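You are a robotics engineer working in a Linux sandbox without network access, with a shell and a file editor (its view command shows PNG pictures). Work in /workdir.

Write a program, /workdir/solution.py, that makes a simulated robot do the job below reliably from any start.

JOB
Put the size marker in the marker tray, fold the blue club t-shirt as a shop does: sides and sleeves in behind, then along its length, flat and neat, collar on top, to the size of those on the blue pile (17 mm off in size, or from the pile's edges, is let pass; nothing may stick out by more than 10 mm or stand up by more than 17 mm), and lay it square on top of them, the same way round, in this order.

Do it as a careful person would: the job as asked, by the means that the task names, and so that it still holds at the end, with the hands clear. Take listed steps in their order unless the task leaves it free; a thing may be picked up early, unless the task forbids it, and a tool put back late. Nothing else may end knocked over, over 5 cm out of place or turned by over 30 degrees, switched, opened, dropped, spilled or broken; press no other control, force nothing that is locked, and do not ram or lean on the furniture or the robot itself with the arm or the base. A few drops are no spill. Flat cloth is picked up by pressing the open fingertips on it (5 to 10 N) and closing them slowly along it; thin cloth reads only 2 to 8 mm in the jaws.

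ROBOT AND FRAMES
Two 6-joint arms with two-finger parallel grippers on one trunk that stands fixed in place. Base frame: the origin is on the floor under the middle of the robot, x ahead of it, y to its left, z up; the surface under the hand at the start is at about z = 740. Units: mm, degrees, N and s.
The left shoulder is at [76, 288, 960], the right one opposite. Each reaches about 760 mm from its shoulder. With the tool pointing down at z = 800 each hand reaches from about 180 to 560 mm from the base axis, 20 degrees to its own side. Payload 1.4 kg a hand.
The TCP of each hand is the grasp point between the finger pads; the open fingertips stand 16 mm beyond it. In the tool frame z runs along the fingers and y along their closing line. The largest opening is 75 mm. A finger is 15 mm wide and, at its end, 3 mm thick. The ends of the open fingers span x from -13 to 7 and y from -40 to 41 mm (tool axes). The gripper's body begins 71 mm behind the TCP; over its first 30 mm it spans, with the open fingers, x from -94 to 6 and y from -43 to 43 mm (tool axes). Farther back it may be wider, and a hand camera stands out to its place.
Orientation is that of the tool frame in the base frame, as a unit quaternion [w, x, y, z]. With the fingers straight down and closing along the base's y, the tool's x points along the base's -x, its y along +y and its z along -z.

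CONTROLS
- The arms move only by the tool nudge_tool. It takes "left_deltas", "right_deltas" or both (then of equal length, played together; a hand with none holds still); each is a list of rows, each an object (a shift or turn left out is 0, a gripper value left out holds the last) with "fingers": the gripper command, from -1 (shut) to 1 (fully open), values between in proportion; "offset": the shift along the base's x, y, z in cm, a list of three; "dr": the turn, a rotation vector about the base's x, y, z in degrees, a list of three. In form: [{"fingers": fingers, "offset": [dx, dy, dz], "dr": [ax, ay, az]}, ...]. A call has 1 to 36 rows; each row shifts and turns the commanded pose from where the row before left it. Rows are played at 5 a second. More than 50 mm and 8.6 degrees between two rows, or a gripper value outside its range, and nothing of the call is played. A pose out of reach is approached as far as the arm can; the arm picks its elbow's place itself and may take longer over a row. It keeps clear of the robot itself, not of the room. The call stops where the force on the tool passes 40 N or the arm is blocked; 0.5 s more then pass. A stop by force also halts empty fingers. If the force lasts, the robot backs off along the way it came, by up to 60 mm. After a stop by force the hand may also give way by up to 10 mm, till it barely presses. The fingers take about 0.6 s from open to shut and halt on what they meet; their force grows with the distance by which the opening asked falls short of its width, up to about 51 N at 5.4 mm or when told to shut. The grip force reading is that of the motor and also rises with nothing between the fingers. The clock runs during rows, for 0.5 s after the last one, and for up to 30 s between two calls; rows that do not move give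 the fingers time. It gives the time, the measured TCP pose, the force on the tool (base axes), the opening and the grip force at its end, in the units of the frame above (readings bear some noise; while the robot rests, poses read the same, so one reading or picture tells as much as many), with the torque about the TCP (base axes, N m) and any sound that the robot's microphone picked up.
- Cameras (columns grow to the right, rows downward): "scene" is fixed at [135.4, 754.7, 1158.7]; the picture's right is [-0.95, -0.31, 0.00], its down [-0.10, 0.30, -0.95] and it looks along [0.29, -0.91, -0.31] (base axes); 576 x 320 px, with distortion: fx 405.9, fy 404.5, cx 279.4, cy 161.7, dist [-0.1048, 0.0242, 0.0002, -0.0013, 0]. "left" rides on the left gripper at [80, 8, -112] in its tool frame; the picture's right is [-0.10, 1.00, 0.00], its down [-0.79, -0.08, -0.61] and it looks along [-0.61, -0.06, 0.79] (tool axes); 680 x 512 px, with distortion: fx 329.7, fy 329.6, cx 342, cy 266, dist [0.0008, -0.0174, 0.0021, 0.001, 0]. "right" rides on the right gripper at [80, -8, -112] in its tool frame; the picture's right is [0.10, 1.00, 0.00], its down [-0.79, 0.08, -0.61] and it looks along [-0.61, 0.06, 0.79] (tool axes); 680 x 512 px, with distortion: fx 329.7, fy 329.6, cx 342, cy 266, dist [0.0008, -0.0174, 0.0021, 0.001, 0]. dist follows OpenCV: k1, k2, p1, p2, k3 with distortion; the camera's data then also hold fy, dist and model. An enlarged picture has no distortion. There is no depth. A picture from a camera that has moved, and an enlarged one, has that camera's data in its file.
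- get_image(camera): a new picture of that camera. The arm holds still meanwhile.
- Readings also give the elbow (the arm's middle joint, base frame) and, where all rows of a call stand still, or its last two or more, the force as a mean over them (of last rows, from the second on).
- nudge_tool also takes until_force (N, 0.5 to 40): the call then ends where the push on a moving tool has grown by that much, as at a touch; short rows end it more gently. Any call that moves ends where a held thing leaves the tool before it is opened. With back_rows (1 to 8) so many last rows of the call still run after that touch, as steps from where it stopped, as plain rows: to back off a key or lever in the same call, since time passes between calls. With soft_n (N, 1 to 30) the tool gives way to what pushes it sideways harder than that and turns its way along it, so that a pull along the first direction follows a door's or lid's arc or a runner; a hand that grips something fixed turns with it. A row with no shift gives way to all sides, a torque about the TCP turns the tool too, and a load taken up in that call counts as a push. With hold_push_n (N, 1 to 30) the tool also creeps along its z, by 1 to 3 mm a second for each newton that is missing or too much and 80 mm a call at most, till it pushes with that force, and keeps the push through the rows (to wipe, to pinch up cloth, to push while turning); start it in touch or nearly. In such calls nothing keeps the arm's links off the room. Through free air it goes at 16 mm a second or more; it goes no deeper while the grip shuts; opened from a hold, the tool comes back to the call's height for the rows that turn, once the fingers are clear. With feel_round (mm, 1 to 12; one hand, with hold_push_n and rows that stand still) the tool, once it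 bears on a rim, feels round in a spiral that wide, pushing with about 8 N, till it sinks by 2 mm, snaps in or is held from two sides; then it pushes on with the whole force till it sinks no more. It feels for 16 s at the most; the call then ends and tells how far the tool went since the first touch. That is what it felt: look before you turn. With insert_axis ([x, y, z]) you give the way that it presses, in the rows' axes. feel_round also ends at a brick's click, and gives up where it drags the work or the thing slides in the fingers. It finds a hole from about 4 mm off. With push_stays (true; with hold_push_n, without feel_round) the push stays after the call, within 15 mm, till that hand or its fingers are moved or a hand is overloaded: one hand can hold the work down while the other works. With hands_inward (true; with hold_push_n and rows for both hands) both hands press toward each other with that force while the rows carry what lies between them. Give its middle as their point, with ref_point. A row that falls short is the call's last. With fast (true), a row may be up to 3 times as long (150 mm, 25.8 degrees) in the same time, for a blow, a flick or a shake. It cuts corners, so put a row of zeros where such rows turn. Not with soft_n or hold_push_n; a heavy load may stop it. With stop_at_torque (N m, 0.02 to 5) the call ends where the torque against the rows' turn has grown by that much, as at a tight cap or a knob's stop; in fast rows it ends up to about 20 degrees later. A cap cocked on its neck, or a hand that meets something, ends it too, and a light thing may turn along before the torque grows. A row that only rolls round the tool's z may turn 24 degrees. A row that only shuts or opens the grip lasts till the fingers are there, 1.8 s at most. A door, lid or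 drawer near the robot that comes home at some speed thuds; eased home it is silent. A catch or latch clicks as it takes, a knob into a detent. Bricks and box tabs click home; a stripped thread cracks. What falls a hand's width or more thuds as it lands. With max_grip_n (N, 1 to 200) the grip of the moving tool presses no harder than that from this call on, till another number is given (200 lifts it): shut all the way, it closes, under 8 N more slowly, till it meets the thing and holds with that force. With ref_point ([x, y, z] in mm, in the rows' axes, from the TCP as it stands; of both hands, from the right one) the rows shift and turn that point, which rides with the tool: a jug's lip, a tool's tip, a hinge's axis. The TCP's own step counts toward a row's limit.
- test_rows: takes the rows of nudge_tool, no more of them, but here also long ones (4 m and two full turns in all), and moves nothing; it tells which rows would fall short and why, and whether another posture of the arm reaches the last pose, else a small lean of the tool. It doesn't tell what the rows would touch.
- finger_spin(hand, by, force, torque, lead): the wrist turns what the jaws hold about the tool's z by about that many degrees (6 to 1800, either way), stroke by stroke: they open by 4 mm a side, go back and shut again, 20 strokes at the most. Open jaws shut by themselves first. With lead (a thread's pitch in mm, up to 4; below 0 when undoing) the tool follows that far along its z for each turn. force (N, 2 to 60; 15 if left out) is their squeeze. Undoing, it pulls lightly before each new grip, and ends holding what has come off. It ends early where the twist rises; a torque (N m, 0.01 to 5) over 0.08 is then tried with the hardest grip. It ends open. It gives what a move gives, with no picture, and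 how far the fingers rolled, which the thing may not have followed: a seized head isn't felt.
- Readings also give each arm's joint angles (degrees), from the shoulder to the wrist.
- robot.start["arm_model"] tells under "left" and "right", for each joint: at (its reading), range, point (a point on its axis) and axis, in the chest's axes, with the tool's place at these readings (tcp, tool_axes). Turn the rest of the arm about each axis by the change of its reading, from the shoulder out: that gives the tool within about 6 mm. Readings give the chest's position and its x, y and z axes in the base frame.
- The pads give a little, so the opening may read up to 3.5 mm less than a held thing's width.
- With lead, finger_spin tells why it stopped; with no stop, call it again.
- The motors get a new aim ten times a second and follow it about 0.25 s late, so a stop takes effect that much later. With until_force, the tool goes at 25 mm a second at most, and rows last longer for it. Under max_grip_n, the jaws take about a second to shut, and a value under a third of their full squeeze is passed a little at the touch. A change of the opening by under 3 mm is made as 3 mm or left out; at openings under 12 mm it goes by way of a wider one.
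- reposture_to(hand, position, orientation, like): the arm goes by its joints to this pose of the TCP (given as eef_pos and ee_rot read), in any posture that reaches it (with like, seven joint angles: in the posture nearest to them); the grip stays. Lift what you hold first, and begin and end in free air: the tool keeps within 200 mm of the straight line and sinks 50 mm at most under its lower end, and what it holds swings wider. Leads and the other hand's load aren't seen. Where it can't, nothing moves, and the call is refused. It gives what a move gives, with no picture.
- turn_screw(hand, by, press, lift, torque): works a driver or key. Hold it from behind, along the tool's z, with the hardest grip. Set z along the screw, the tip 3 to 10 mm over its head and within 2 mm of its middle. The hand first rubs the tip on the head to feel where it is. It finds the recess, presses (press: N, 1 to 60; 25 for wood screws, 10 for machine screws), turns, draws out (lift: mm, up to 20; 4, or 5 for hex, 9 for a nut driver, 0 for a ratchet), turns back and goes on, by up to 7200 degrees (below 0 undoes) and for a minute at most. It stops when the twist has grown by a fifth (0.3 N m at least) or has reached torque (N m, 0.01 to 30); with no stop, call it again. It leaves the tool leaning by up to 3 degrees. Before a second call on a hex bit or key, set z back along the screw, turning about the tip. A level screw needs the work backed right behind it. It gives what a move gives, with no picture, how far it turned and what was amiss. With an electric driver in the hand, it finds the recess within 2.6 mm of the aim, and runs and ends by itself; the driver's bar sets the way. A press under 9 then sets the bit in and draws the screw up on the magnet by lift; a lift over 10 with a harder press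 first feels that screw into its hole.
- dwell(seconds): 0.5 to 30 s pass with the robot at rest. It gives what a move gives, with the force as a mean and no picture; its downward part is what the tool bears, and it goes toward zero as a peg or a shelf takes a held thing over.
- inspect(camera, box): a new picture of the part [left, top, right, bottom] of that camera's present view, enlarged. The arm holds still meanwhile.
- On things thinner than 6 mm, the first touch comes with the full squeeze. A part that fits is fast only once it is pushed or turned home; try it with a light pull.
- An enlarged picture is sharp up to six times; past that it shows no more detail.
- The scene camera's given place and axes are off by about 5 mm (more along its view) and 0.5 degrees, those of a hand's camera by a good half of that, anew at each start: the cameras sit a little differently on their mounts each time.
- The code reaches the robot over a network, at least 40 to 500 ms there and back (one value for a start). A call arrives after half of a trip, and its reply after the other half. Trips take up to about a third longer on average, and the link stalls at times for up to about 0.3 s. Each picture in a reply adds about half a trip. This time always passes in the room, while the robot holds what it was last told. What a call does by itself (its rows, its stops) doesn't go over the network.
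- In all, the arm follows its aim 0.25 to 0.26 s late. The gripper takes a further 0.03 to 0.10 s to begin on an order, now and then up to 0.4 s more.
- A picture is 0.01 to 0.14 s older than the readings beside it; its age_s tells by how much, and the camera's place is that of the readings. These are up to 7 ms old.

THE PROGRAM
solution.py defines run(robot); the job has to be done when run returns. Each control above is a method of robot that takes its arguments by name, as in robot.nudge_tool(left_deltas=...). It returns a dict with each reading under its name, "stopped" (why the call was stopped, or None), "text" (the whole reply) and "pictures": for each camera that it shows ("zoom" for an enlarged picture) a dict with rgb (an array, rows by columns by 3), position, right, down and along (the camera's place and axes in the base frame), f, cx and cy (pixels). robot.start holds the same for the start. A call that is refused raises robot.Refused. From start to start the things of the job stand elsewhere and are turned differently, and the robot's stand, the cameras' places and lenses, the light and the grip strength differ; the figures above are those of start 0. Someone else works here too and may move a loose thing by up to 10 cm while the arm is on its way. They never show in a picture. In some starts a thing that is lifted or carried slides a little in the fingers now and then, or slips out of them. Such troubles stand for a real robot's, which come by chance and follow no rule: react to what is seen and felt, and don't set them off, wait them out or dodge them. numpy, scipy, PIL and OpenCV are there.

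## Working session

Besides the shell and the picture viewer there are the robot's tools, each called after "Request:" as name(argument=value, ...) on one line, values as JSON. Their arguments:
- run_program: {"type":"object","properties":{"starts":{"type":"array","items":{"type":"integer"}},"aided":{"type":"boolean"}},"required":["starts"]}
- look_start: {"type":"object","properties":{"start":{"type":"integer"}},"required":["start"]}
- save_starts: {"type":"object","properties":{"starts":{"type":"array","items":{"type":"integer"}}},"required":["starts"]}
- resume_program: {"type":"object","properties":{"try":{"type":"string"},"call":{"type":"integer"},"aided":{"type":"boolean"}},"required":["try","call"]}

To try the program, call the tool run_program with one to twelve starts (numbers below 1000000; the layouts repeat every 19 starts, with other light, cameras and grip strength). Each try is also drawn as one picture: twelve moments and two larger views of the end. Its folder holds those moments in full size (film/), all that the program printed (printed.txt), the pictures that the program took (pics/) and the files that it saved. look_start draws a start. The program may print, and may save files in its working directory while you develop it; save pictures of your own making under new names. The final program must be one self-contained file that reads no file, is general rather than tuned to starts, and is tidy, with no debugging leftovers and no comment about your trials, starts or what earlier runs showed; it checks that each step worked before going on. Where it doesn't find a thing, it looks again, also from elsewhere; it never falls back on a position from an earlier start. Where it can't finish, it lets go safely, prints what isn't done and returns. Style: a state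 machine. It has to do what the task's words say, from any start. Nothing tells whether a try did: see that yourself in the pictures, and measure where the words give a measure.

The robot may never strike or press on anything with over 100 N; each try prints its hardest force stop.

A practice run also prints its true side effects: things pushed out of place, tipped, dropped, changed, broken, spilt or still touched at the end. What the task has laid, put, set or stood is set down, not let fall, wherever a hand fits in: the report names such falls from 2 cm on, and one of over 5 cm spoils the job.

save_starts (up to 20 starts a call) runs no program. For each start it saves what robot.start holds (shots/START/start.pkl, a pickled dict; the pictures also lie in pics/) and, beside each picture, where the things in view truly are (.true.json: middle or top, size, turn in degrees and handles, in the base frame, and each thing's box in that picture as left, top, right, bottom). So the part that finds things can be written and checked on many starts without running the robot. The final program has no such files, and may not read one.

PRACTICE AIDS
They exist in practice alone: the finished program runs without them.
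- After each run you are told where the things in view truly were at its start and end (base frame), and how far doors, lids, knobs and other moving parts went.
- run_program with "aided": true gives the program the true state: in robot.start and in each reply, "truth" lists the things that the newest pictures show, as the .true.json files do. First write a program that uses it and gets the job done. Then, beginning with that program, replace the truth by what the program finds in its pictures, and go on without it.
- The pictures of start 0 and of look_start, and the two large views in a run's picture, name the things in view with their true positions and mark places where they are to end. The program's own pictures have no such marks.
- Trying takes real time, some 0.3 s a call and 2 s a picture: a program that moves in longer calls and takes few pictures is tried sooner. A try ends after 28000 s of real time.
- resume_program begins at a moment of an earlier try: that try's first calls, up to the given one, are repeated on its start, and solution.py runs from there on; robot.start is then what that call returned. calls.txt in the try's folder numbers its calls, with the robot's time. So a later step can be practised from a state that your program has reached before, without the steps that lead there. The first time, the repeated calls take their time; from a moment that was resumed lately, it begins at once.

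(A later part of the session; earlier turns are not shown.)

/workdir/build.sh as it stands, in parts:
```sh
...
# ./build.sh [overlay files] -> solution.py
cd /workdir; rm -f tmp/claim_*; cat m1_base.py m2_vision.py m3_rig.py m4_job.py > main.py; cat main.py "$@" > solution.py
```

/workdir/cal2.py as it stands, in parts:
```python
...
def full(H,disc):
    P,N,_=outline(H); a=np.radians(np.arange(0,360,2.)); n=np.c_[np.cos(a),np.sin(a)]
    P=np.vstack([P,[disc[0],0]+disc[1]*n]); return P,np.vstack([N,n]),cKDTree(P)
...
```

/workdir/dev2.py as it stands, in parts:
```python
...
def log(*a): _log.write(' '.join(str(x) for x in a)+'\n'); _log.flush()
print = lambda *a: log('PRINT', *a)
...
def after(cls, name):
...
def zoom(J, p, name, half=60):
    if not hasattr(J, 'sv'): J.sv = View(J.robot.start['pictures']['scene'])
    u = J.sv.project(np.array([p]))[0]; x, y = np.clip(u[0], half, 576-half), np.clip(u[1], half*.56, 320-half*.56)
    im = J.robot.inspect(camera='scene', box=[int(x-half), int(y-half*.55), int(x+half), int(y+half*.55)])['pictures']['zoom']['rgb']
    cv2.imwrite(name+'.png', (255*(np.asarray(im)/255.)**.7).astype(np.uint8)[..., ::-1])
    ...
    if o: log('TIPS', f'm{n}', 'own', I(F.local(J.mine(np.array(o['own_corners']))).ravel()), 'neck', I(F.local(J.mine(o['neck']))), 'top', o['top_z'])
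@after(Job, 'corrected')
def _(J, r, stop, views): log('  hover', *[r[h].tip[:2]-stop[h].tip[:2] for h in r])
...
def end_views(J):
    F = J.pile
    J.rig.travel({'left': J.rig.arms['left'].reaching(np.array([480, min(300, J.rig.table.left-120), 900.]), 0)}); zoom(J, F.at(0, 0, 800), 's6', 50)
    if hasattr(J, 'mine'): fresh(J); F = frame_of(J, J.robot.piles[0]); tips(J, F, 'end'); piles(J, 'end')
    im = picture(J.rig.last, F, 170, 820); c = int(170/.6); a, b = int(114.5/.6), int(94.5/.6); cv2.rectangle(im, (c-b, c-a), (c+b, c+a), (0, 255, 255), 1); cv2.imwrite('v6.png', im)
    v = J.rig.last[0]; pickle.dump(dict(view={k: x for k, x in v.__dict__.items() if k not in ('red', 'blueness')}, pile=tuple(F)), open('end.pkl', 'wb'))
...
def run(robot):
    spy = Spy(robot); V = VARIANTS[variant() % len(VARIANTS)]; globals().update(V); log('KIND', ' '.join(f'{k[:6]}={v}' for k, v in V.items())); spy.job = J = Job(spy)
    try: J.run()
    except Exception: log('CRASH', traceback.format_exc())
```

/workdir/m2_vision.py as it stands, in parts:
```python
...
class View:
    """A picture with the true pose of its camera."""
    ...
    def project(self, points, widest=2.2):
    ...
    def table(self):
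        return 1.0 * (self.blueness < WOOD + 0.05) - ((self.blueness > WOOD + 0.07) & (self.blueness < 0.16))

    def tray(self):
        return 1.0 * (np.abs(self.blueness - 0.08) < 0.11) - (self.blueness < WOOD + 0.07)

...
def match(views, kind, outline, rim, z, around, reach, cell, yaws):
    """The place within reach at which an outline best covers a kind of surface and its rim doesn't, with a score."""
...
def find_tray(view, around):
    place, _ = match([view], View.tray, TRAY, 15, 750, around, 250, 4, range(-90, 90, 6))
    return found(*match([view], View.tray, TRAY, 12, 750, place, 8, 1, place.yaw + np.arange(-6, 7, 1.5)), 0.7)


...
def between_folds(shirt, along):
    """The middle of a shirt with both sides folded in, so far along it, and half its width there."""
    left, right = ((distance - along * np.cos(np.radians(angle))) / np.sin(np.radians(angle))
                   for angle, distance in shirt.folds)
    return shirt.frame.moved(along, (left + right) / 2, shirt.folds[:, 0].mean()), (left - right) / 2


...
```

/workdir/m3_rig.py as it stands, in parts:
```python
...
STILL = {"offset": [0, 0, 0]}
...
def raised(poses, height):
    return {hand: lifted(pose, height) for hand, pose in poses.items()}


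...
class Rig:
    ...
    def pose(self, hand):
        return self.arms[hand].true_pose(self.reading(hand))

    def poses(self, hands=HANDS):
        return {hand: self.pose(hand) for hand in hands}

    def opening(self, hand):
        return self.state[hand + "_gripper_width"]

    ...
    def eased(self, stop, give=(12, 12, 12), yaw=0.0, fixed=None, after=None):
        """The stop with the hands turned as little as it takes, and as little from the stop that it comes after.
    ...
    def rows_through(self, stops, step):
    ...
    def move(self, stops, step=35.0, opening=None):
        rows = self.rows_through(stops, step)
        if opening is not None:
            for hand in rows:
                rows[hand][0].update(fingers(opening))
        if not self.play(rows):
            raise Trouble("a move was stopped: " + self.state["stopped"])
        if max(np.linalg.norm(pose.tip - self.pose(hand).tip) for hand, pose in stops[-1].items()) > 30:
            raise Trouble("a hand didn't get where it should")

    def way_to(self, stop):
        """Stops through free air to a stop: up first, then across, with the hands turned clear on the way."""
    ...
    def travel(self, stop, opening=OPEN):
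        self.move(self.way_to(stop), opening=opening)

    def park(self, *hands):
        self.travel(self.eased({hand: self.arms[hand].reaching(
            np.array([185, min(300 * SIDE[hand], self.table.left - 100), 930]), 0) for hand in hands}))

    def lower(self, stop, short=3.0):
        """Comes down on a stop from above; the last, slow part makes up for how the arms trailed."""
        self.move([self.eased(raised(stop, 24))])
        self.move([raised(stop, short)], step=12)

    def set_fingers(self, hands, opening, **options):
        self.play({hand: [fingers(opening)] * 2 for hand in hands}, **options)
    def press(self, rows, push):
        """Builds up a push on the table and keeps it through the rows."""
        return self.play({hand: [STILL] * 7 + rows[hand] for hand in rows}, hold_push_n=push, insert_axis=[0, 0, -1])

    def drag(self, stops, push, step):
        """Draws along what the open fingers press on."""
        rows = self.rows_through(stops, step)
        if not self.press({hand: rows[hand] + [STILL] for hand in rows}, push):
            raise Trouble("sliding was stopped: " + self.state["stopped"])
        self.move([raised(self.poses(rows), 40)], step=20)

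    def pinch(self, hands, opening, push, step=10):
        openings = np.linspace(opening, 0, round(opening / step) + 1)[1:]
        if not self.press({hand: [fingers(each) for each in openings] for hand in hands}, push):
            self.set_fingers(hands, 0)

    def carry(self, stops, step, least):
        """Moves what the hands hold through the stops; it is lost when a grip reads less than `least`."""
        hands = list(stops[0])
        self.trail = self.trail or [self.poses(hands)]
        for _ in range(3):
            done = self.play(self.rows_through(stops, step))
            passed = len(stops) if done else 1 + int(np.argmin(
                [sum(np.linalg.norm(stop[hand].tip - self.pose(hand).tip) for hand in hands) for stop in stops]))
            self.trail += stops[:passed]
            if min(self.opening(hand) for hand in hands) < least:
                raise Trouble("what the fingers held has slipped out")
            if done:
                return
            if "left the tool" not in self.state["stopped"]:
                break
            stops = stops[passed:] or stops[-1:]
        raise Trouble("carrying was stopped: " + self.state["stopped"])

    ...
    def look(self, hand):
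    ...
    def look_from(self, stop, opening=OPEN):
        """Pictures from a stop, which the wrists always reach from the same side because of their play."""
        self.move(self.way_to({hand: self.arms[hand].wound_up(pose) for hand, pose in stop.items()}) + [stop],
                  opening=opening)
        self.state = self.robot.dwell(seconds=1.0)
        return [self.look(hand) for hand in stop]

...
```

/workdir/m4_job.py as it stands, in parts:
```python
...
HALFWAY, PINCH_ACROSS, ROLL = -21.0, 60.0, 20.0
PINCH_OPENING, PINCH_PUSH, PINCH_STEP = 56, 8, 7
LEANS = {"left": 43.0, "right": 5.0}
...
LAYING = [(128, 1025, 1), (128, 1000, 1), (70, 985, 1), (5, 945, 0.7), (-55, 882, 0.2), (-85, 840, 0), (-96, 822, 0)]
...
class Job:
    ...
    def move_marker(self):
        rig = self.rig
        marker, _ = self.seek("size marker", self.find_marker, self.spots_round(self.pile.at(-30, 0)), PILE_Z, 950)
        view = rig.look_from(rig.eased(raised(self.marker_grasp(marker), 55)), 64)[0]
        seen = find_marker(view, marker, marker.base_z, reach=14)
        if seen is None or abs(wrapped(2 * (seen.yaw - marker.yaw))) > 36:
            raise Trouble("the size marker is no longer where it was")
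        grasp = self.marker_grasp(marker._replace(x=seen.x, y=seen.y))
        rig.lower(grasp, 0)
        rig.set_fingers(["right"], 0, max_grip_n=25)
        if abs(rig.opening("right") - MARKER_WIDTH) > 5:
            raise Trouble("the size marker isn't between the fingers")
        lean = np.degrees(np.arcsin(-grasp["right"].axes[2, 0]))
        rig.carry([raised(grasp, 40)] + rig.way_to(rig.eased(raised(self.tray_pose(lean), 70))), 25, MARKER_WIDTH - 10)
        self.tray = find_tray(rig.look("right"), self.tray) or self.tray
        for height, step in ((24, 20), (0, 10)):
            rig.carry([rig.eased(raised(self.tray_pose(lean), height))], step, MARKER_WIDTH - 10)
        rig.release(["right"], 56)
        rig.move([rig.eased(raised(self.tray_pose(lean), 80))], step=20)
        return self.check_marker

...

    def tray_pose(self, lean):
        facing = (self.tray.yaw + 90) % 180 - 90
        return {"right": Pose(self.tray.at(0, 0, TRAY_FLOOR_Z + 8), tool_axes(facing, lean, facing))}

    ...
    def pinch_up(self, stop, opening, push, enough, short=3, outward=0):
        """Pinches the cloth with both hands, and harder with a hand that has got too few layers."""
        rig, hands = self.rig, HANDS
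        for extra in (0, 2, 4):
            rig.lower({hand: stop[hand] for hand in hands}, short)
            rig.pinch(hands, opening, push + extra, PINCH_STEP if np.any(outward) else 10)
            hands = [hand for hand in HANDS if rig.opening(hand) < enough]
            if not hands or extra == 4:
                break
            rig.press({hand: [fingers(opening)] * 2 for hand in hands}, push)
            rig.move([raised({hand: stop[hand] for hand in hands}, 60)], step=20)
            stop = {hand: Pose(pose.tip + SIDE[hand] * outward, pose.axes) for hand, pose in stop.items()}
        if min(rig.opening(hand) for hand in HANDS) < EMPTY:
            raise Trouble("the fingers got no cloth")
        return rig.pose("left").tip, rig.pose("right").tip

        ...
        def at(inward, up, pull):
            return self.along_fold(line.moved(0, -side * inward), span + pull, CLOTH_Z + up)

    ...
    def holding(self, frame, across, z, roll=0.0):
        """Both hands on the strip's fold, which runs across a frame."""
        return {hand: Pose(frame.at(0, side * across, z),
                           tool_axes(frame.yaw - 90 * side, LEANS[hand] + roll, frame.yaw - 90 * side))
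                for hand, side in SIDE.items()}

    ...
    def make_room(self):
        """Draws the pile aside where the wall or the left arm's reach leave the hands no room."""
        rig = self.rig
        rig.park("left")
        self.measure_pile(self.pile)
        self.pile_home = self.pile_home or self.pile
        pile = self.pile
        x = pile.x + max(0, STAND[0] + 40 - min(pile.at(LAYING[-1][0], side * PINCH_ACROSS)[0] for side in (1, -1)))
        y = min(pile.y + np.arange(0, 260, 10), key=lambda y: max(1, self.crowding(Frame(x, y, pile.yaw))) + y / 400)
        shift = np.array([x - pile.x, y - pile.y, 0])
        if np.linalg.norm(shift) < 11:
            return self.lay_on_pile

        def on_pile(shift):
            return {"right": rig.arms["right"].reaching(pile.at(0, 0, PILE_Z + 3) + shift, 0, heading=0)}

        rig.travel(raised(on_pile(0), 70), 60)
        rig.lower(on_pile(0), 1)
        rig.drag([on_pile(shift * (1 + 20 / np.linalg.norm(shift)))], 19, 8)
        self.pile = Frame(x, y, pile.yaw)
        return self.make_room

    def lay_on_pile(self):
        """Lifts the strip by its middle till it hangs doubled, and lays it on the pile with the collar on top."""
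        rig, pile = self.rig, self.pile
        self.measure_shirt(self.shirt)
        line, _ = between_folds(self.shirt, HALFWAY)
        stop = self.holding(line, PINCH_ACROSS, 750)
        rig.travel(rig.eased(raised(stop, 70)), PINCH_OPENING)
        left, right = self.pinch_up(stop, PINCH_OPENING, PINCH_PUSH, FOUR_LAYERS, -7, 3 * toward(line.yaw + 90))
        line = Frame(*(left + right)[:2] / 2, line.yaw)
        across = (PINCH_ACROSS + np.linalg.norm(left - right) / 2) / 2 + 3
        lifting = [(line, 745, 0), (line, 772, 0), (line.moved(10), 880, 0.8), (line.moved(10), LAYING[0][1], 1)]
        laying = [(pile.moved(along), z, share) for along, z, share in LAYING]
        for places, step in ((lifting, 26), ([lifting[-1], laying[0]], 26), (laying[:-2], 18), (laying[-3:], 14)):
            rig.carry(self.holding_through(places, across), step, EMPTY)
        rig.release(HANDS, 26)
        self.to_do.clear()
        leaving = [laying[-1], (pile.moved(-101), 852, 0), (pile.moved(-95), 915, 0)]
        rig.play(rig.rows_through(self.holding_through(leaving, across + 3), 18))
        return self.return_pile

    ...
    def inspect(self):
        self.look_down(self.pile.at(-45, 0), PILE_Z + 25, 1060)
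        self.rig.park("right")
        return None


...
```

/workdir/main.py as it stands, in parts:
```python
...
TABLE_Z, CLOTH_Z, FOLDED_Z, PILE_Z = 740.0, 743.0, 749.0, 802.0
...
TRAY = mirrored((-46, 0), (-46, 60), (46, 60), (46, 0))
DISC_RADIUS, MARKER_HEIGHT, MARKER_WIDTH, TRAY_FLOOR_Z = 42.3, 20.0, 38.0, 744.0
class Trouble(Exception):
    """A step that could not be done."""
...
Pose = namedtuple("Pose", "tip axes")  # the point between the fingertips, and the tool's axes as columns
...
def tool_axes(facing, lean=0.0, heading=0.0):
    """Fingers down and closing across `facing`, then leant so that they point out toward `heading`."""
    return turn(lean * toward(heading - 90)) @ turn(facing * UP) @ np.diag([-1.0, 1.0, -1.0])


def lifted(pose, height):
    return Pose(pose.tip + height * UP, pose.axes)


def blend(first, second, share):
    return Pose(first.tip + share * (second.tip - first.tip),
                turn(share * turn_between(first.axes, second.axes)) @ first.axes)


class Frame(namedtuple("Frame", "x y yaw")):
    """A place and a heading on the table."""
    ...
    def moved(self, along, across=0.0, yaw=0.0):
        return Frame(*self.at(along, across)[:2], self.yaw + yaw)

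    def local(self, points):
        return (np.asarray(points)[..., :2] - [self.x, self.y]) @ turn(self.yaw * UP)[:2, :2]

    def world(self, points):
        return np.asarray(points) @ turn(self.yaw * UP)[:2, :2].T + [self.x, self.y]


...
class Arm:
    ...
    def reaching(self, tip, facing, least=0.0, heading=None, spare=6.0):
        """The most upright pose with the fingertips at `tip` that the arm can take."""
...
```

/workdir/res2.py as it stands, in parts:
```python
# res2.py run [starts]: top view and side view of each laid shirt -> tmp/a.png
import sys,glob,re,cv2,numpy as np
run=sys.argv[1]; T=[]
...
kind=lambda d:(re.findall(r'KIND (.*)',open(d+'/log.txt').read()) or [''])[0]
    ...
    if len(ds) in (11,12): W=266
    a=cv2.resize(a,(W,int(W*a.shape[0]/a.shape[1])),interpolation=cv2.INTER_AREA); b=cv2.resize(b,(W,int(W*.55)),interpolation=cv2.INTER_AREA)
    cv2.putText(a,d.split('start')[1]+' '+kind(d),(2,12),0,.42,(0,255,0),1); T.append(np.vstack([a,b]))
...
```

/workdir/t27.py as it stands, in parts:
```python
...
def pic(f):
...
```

View /workdir/tmp/a.png

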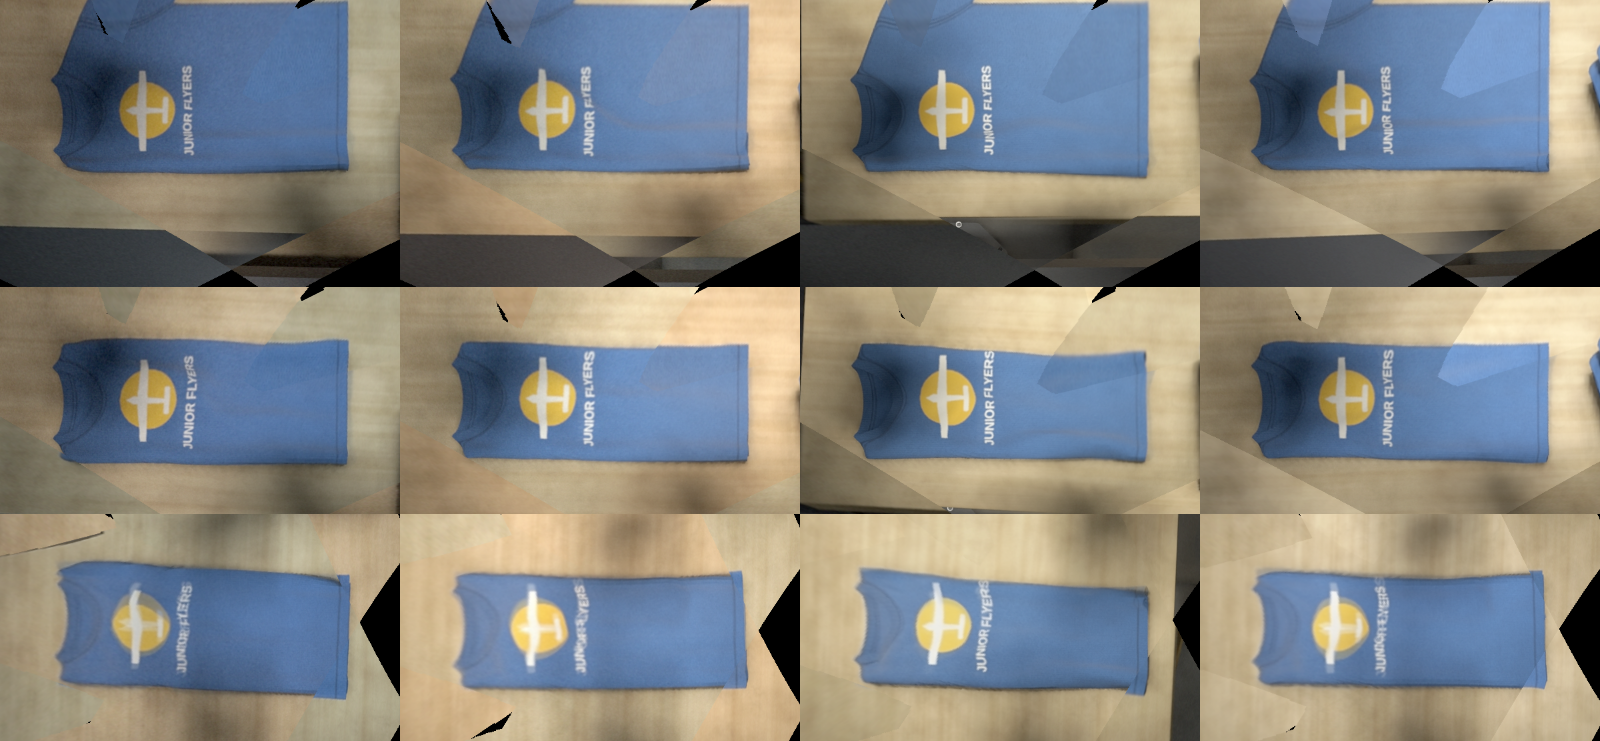

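```bash
cd /workdir && cat > ed.py <<'EOF'
def sub(f, a, b):
    t = open(f).read(); assert t.count(a) == 1, (f, a[:60], t.count(a)); open(f, 'w').write(t.replace(a, b))
EOF
python3 - <<'EOF'
from ed import sub
sub('m3_rig.py', """        if max(np.linalg.norm(pose.tip - self.pose(hand).tip) for hand, pose in stops[-1].items()) > 30:
            raise Trouble("a hand didn't get where it should")
""", "")
sub('m3_rig.py', """        self.move([self.eased(raised(stop, 24))])
""", """        self.move([self.eased(raised(stop, 24))])
        if self.lag(raised(stop, 24)) > 25:
            raise Trouble("a hand didn't get where it should")
""")
sub('m3_rig.py', """    def opening(self, hand):
""", """    def lag(self, stop):
        return max(np.linalg.norm(pose.tip - self.pose(hand).tip) for hand, pose in stop.items())

    def opening(self, hand):
""")
sub('m3_rig.py', """    def drag(self, stops, push, step):
        \"\"\"Draws along what the open fingers press on.\"\"\"
        rows = self.rows_through(stops, step)
        if not self.press({hand: rows[hand] + [STILL] for hand in rows}, push):
            raise Trouble("sliding was stopped: " + self.state["stopped"])
        self.move([raised(self.poses(rows), 40)], step=20)
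""", """    def drag(self, stops, push, step, within=np.inf):
        \"\"\"Draws along what the open fingers press on, and makes up for their lag till it is within so much.\"\"\"
        for _ in range(4):
            rows = self.rows_through(stops, step)
            if not self.press({hand: rows[hand] + [STILL] for hand in rows}, push):
                raise Trouble("sliding was stopped: " + self.state["stopped"])
            stops = [{hand: lifted(pose, self.pose(hand).tip[2] - pose.tip[2]) for hand, pose in stops[-1].items()}]
            if self.lag(stops[0]) < within:
                break
        self.move([raised(self.poses(rows), 45)], step=25)
""")
sub('m3_rig.py', """            if "left the tool" not in self.state["stopped"]:
                break
""", """            jolts += "left the tool" not in self.state["stopped"]
            if jolts > 1:
                break
""")
sub('m3_rig.py', """        hands = list(stops[0])
""", """        hands, jolts = list(stops[0]), 0
""")
sub('m3_rig.py', """            passed = len(stops) if done else 1 + int(np.argmin(
                [sum(np.linalg.norm(stop[hand].tip - self.pose(hand).tip) for hand in hands) for stop in stops]))
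""", """            passed = len(stops) if done else 1 + int(np.argmin([self.lag(stop) for stop in stops]))
""")
sub('m3_rig.py', "def pinch(self, hands, opening, push, step=10):", "def pinch(self, hands, opening, push, step=6):")
sub('m4_job.py', "rig.pinch(hands, opening, push + extra, PINCH_STEP if np.any(outward) else 10)", "rig.pinch(hands, opening, push + extra)")
sub('m4_job.py', "rig.drag([on_pile(shift * (1 + 20 / np.linalg.norm(shift)))], 19, 8)", "rig.drag([on_pile(shift)], 17, 8, within=7)")
sub('m4_job.py', """        rig.carry([raised(grasp, 40)] + rig.way_to(rig.eased(raised(self.tray_pose(lean), 70))), 25, MARKER_WIDTH - 10)
        self.tray = find_tray(rig.look("right"), self.tray) or self.tray
        for height, step in ((24, 20), (0, 10)):
            rig.carry([rig.eased(raised(self.tray_pose(lean), height))], step, MARKER_WIDTH - 10)
""", """        rig.carry(self.low_way(grasp, self.tray_pose(lean)), 25, MARKER_WIDTH - 10)
        self.tray = find_tray(rig.look("right"), self.tray) or self.tray
        for height, step in ((16, 20), (0, 10)):
            rig.carry([rig.eased(raised(self.tray_pose(lean), height))], step, MARKER_WIDTH - 10)
""")
sub('m4_job.py', """    def tray_pose(self, lean):
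""", """    def low_way(self, first, last):
        \"\"\"Stops that take the marker just clear over the pile and the tray's rim, so that it can't fall far.\"\"\"
        stops = [first]
        for share in np.linspace(0, 1, 13):
            tip = blend(first["right"], last["right"], share).tip
            beyond = (np.abs(self.pile.local(tip)) - (112, 98)).max()
            tip[2] = PILE_Z + np.interp(beyond, (0, 34, 55, 70), (26, 12, -14, -26))
            axes = blend(first["right"], last["right"], min(1, 1.6 * share)).axes
            stops.append(self.rig.eased({"right": Pose(tip, axes)}))
        return stops[1:]

    def tray_pose(self, lean):
""")
sub('m4_job.py', "PINCH_OPENING, PINCH_PUSH, PINCH_STEP = 56, 8, 7", "PINCH_OPENING, PINCH_PUSH, INSETS = 64, 9, {'left': 21, 'right': 26}")
sub('m4_job.py', """        line, _ = between_folds(self.shirt, HALFWAY)
        stop = self.holding(line, PINCH_ACROSS, 750)
""", """        line, half_width = between_folds(self.shirt, HALFWAY)
        stop = self.holding(line.moved(0, (INSETS["right"] - INSETS["left"]) / 2), max(half_width - sum(INSETS.values()) / 2, 58), 750)
""")
sub('m4_job.py', "across = (PINCH_ACROSS + np.linalg.norm(left - right) / 2) / 2 + 3", "across = np.linalg.norm(left - right) / 2 + 6")
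sub('m4_job.py', """        line = Frame(*(left + right)[:2] / 2, line.yaw)
""", """        aside = line.local((left + right) / 2)[1]
        line, pile = Frame(*(left + right)[:2] / 2, line.yaw), pile.moved(0, aside)
""")
sub('dev2.py', """    J.rig.travel({'left': J.rig.arms['left'].reaching(np.array([480, min(300, J.rig.table.left-120), 900.]), 0)}); zoom(J, F.at(0, 0, 800), 's6', 50)""",
"""    rig = J.rig; top = rig.last; P = rig.eased({'left': Pose(F.at(0, 215, 850), tool_axes(F.yaw-90, 55, F.yaw-90))}); v = rig.look_from(P)[0]; rig.last = top
    u = v.project(np.array([F.at(0, 60, 810)]))[0]; x, y = int(np.clip(u[0], 170, 510)), int(np.clip(u[1], 80, 430))
    im = J.robot.inspect(camera='left', box=[x-170, y-80, x+170, y+80])['pictures']['zoom']['rgb']; cv2.imwrite('s6.png', (255*(np.asarray(im)/255.)**.55).astype(np.uint8)[::-1, ::-1, ::-1]); rig.park('left')""")
sub('dev2.py', "@after(Job, 'corrected')", """_find_tray = find_tray
def find_tray(view, around):
    r = _find_tray(view, around); log('  tray', r and np.array(r), r and round(match([view], View.tray, TRAY, 12, 750, r, 1, 1, [r.yaw])[1], 2)); return r
@after(Job, 'corrected')""")
sub('m2_vision.py', "place.yaw + np.arange(-6, 7, 1.5)), 0.7)", "place.yaw + np.arange(-6, 7, 1.5)), 0.55)")
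sub('res2.py', "b=cv2.resize(b,(W,int(W*.55))", "b=cv2.resize(b,(W,int(W*.47))")
EOF
cat > t29.py <<'EOF'
exec(open('t27.py').read().split("if __name__")[0])
for run in sorted(glob.glob('runs/034_start*')):
    m=re.search(r'SEEK tray \[([^\]]*)\]',open(run+'/log.txt').read()); M=np.array(m.group(1).split(),float); out=[]
    for f in sorted(glob.glob(run+'/pics/*_right.png'))[7:17]:
        v=View(pic(f)); place,_=match([v],View.tray,TRAY,15,750,M,250,4,range(-90,90,6)); p,s=match([v],View.tray,TRAY,12,750,place,8,1,place.yaw+np.arange(-6,7,1.5))
        out.append(f"{s:.2f}{'' if np.hypot(*(np.array(p)[:2]-M[:2]))<40 else 'X'}")
    print(run[5:],*out)
EOF
cat > v3.py <<'EOF'
VARIANTS = [dict(LAY='A'), dict(LAY='B', LAYING=[(138, 1025, 1), (138, 975, 1), (70, 970, 1), (5, 937, 0.7), (-55, 880, 0.2), (-85, 840, 0), (-96, 822, 0)])]
EOF
sed -i "s/for k, v in V.items()));/for k, v in V.items() if not isinstance(v, (list, dict))));/" dev2.py
./build.sh dev2.py v3.py; python3 t29.py; timeout 450 python3 dry.py 5,8,14 2>&1 | tail -30
```

```text
034_start100 0.13X 0.60 0.93 0.68 0.34 0.66 0.78 0.48X 0.67 0.25X
034_start102 0.12X 0.90 0.78 0.95 0.95 0.62 0.17X 0.92 0.81 0.46
034_start103 0.15X 0.80 0.79 0.85 0.66 0.16X 0.84 0.69 0.53 0.36
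034_start108 0.15X 0.78 0.69 0.93 0.92 0.57 0.17X 0.51 0.80 0.50X
034_start109 0.15X 0.77X 0.91 0.69X 0.15X 0.91 0.78 0.72X 0.76 0.76
034_start110 0.15X 0.85 0.94 0.87 0.28 0.92 0.80 0.49 0.58 0.24X
034_start111 0.15X 0.82X 0.95 0.95 0.44 0.28X 0.43 0.67X 0.91 0.65
034_start112 0.11X 0.90 0.93 0.95 0.71 0.55 0.91 0.81 0.46X 0.40X
034_start113 0.12X 0.68X 0.71 0.65 0.68X 0.48X 0.64 0.50 0.42 0.43
034_start96 0.11X 0.68 0.83 0.80 0.69 0.57 0.64 0.66 0.53X 0.65
034_start97 0.08X 0.61 0.96 0.67 0.31 0.77 0.83 0.65 0.66 0.27X
034_start99 0.15X 0.90X 0.83 0.94 0.95 0.67 0.60X 0.93 0.80 0.42
Done.
== 5 calls 89 rows 915 cpu 6 room 2 shift 50 wall 203 |[0. 0. 1.] [ -9. -11.  -1.] |[-4. -0.  0.] [1. 5. 0.] |[-1. 10. -2.] [1. 1. 0.] inspect[ 15.   0. 335.  81.  71. 154.]
Done.
== 8 calls 90 rows 955 cpu 8 room 2 shift 190 wall 331 |[ -1. -34.   4.] [  0. -18.   1.] |[-5. -8. -0.] [ 4. 21. -3.] |[-1. -1. -0.] [ 1. 19. -2.] lay_on_pile[  5.  -3.  30.  34. 116.  25.] return_pile[ 14.  -1.  47.  74. 127.  77.]
Done.
== 14 calls 90 rows 948 cpu 7 room 2 shift 90 wall 247 |[ -1. -42.   3.] [  0. -19.   1.] |[-4. -1. -0.] [ 4. -1.  0.] |[-1. -0. -0.] [ 1. -0.  0.]
```

```bash
cd /workdir && cat > t29.py <<'EOF'
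exec(open('t27.py').read().split("if __name__")[0])
T=[]
for run in sorted(glob.glob('runs/034_start*')):
    m=re.search(r'SEEK tray \[([^\]]*)\]',open(run+'/log.txt').read()); M=np.array(m.group(1).split(),float); out=[]
    for f in sorted(glob.glob(run+'/pics/*_right.png'))[7:17]:
        v=View(pic(f)); place,_=match([v],View.tray,TRAY,15,750,M,250,4,range(-90,90,6)); p,s=match([v],View.tray,TRAY,12,750,place,8,1,place.yaw+np.arange(-6,7,1.5))
        if s>.55 and np.hypot(*(np.array(p)[:2]-M[:2]))>40 or (run.endswith('109') and f[-13:-10] in ('084','091')):
            im=np.ascontiguousarray((255*(v.rgb/255.)**.6).astype(np.uint8)[...,::-1]); k=v.tray(); im[k>.5]=im[k>.5]//2+np.uint8([0,100,0])
            cv2.polylines(im,[v.project(np.c_[p.world(TRAY),np.full(len(TRAY),750)]).astype(np.int32)],True,(0,0,255),2); cv2.putText(im,f'{run[14:]} {s:.2f}',(5,500),0,1,(0,255,255),2); T.append(cv2.resize(im,(320,241)))
T+=[T[0]*0]*(-len(T)%5); cv2.imwrite('tmp/a.png',np.vstack([np.hstack(T[i:i+5]) for i in range(0,len(T),5)]))
EOF
python3 t29.py
```

```text
(no output)
```

View /workdir/tmp/a.png

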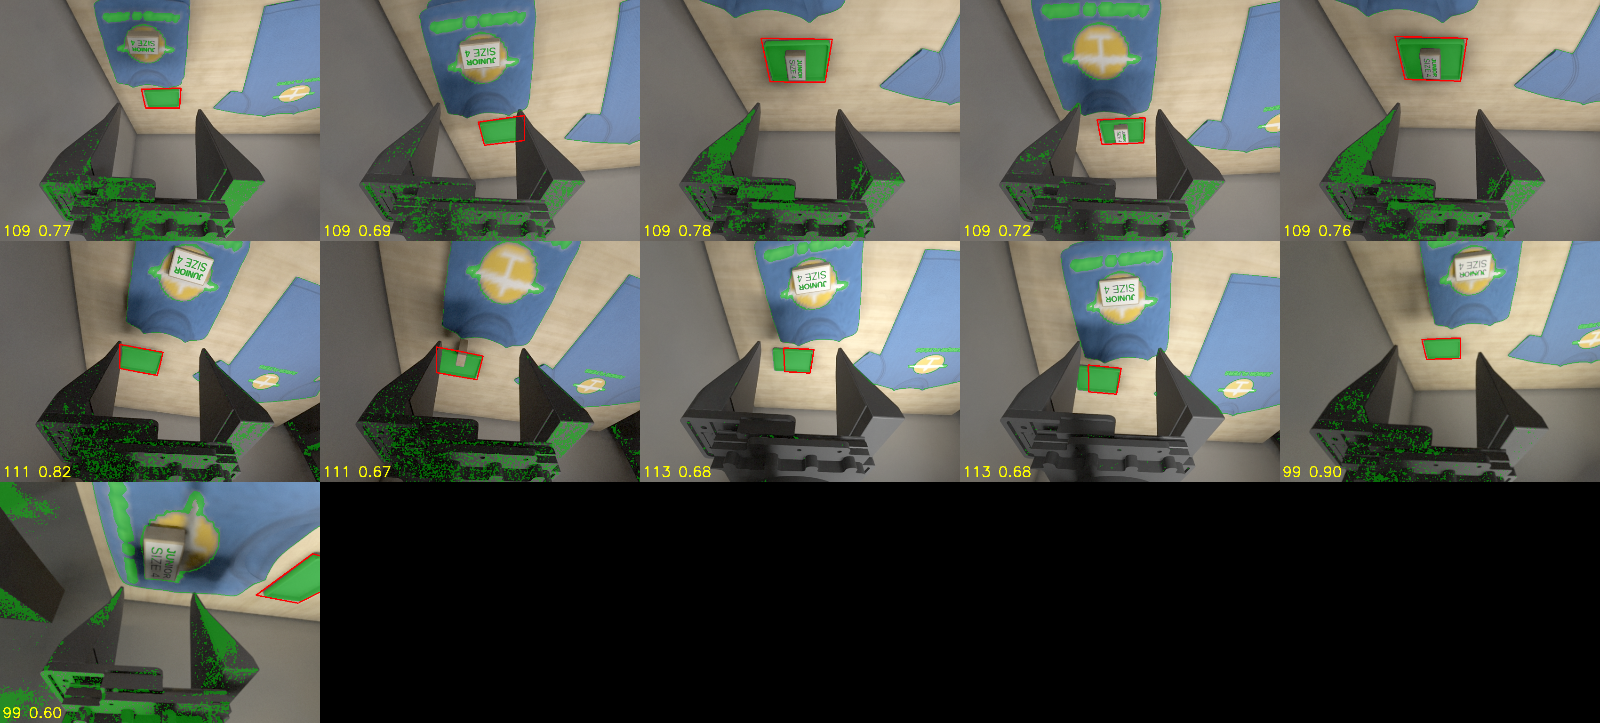

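```bash
cd /workdir && grep -E "^(SURVEY|SEEK|  off)" runs/034_start109/log.txt | cut -c1-150
```

```text
SURVEY [531.8  44.3   9.2] [ 227.8  931.8 -559.7  390.3] misfit [0.9 1.2 1.  0.7 1.2 0.9 1.5 0.4 0.7 1.  0.6 0.8] [ 0.3  0.4 -0.2  1.4 -2.6 -1.6 19.2 
  off [ 7.6 -7.5 -0.7]
SEEK pile [ 392.6 -399.    -5.6] [-2.6 -0.   1.1] wall 161
SEEK tray [ 610.6 -385.4   -1.5] [ 3.1 -2.  -0.8] wall 174
SEEK size marker [ 352.  -394.7   -8.   802. ] [ 1.7 -1.4 -1.3] wall 165
```

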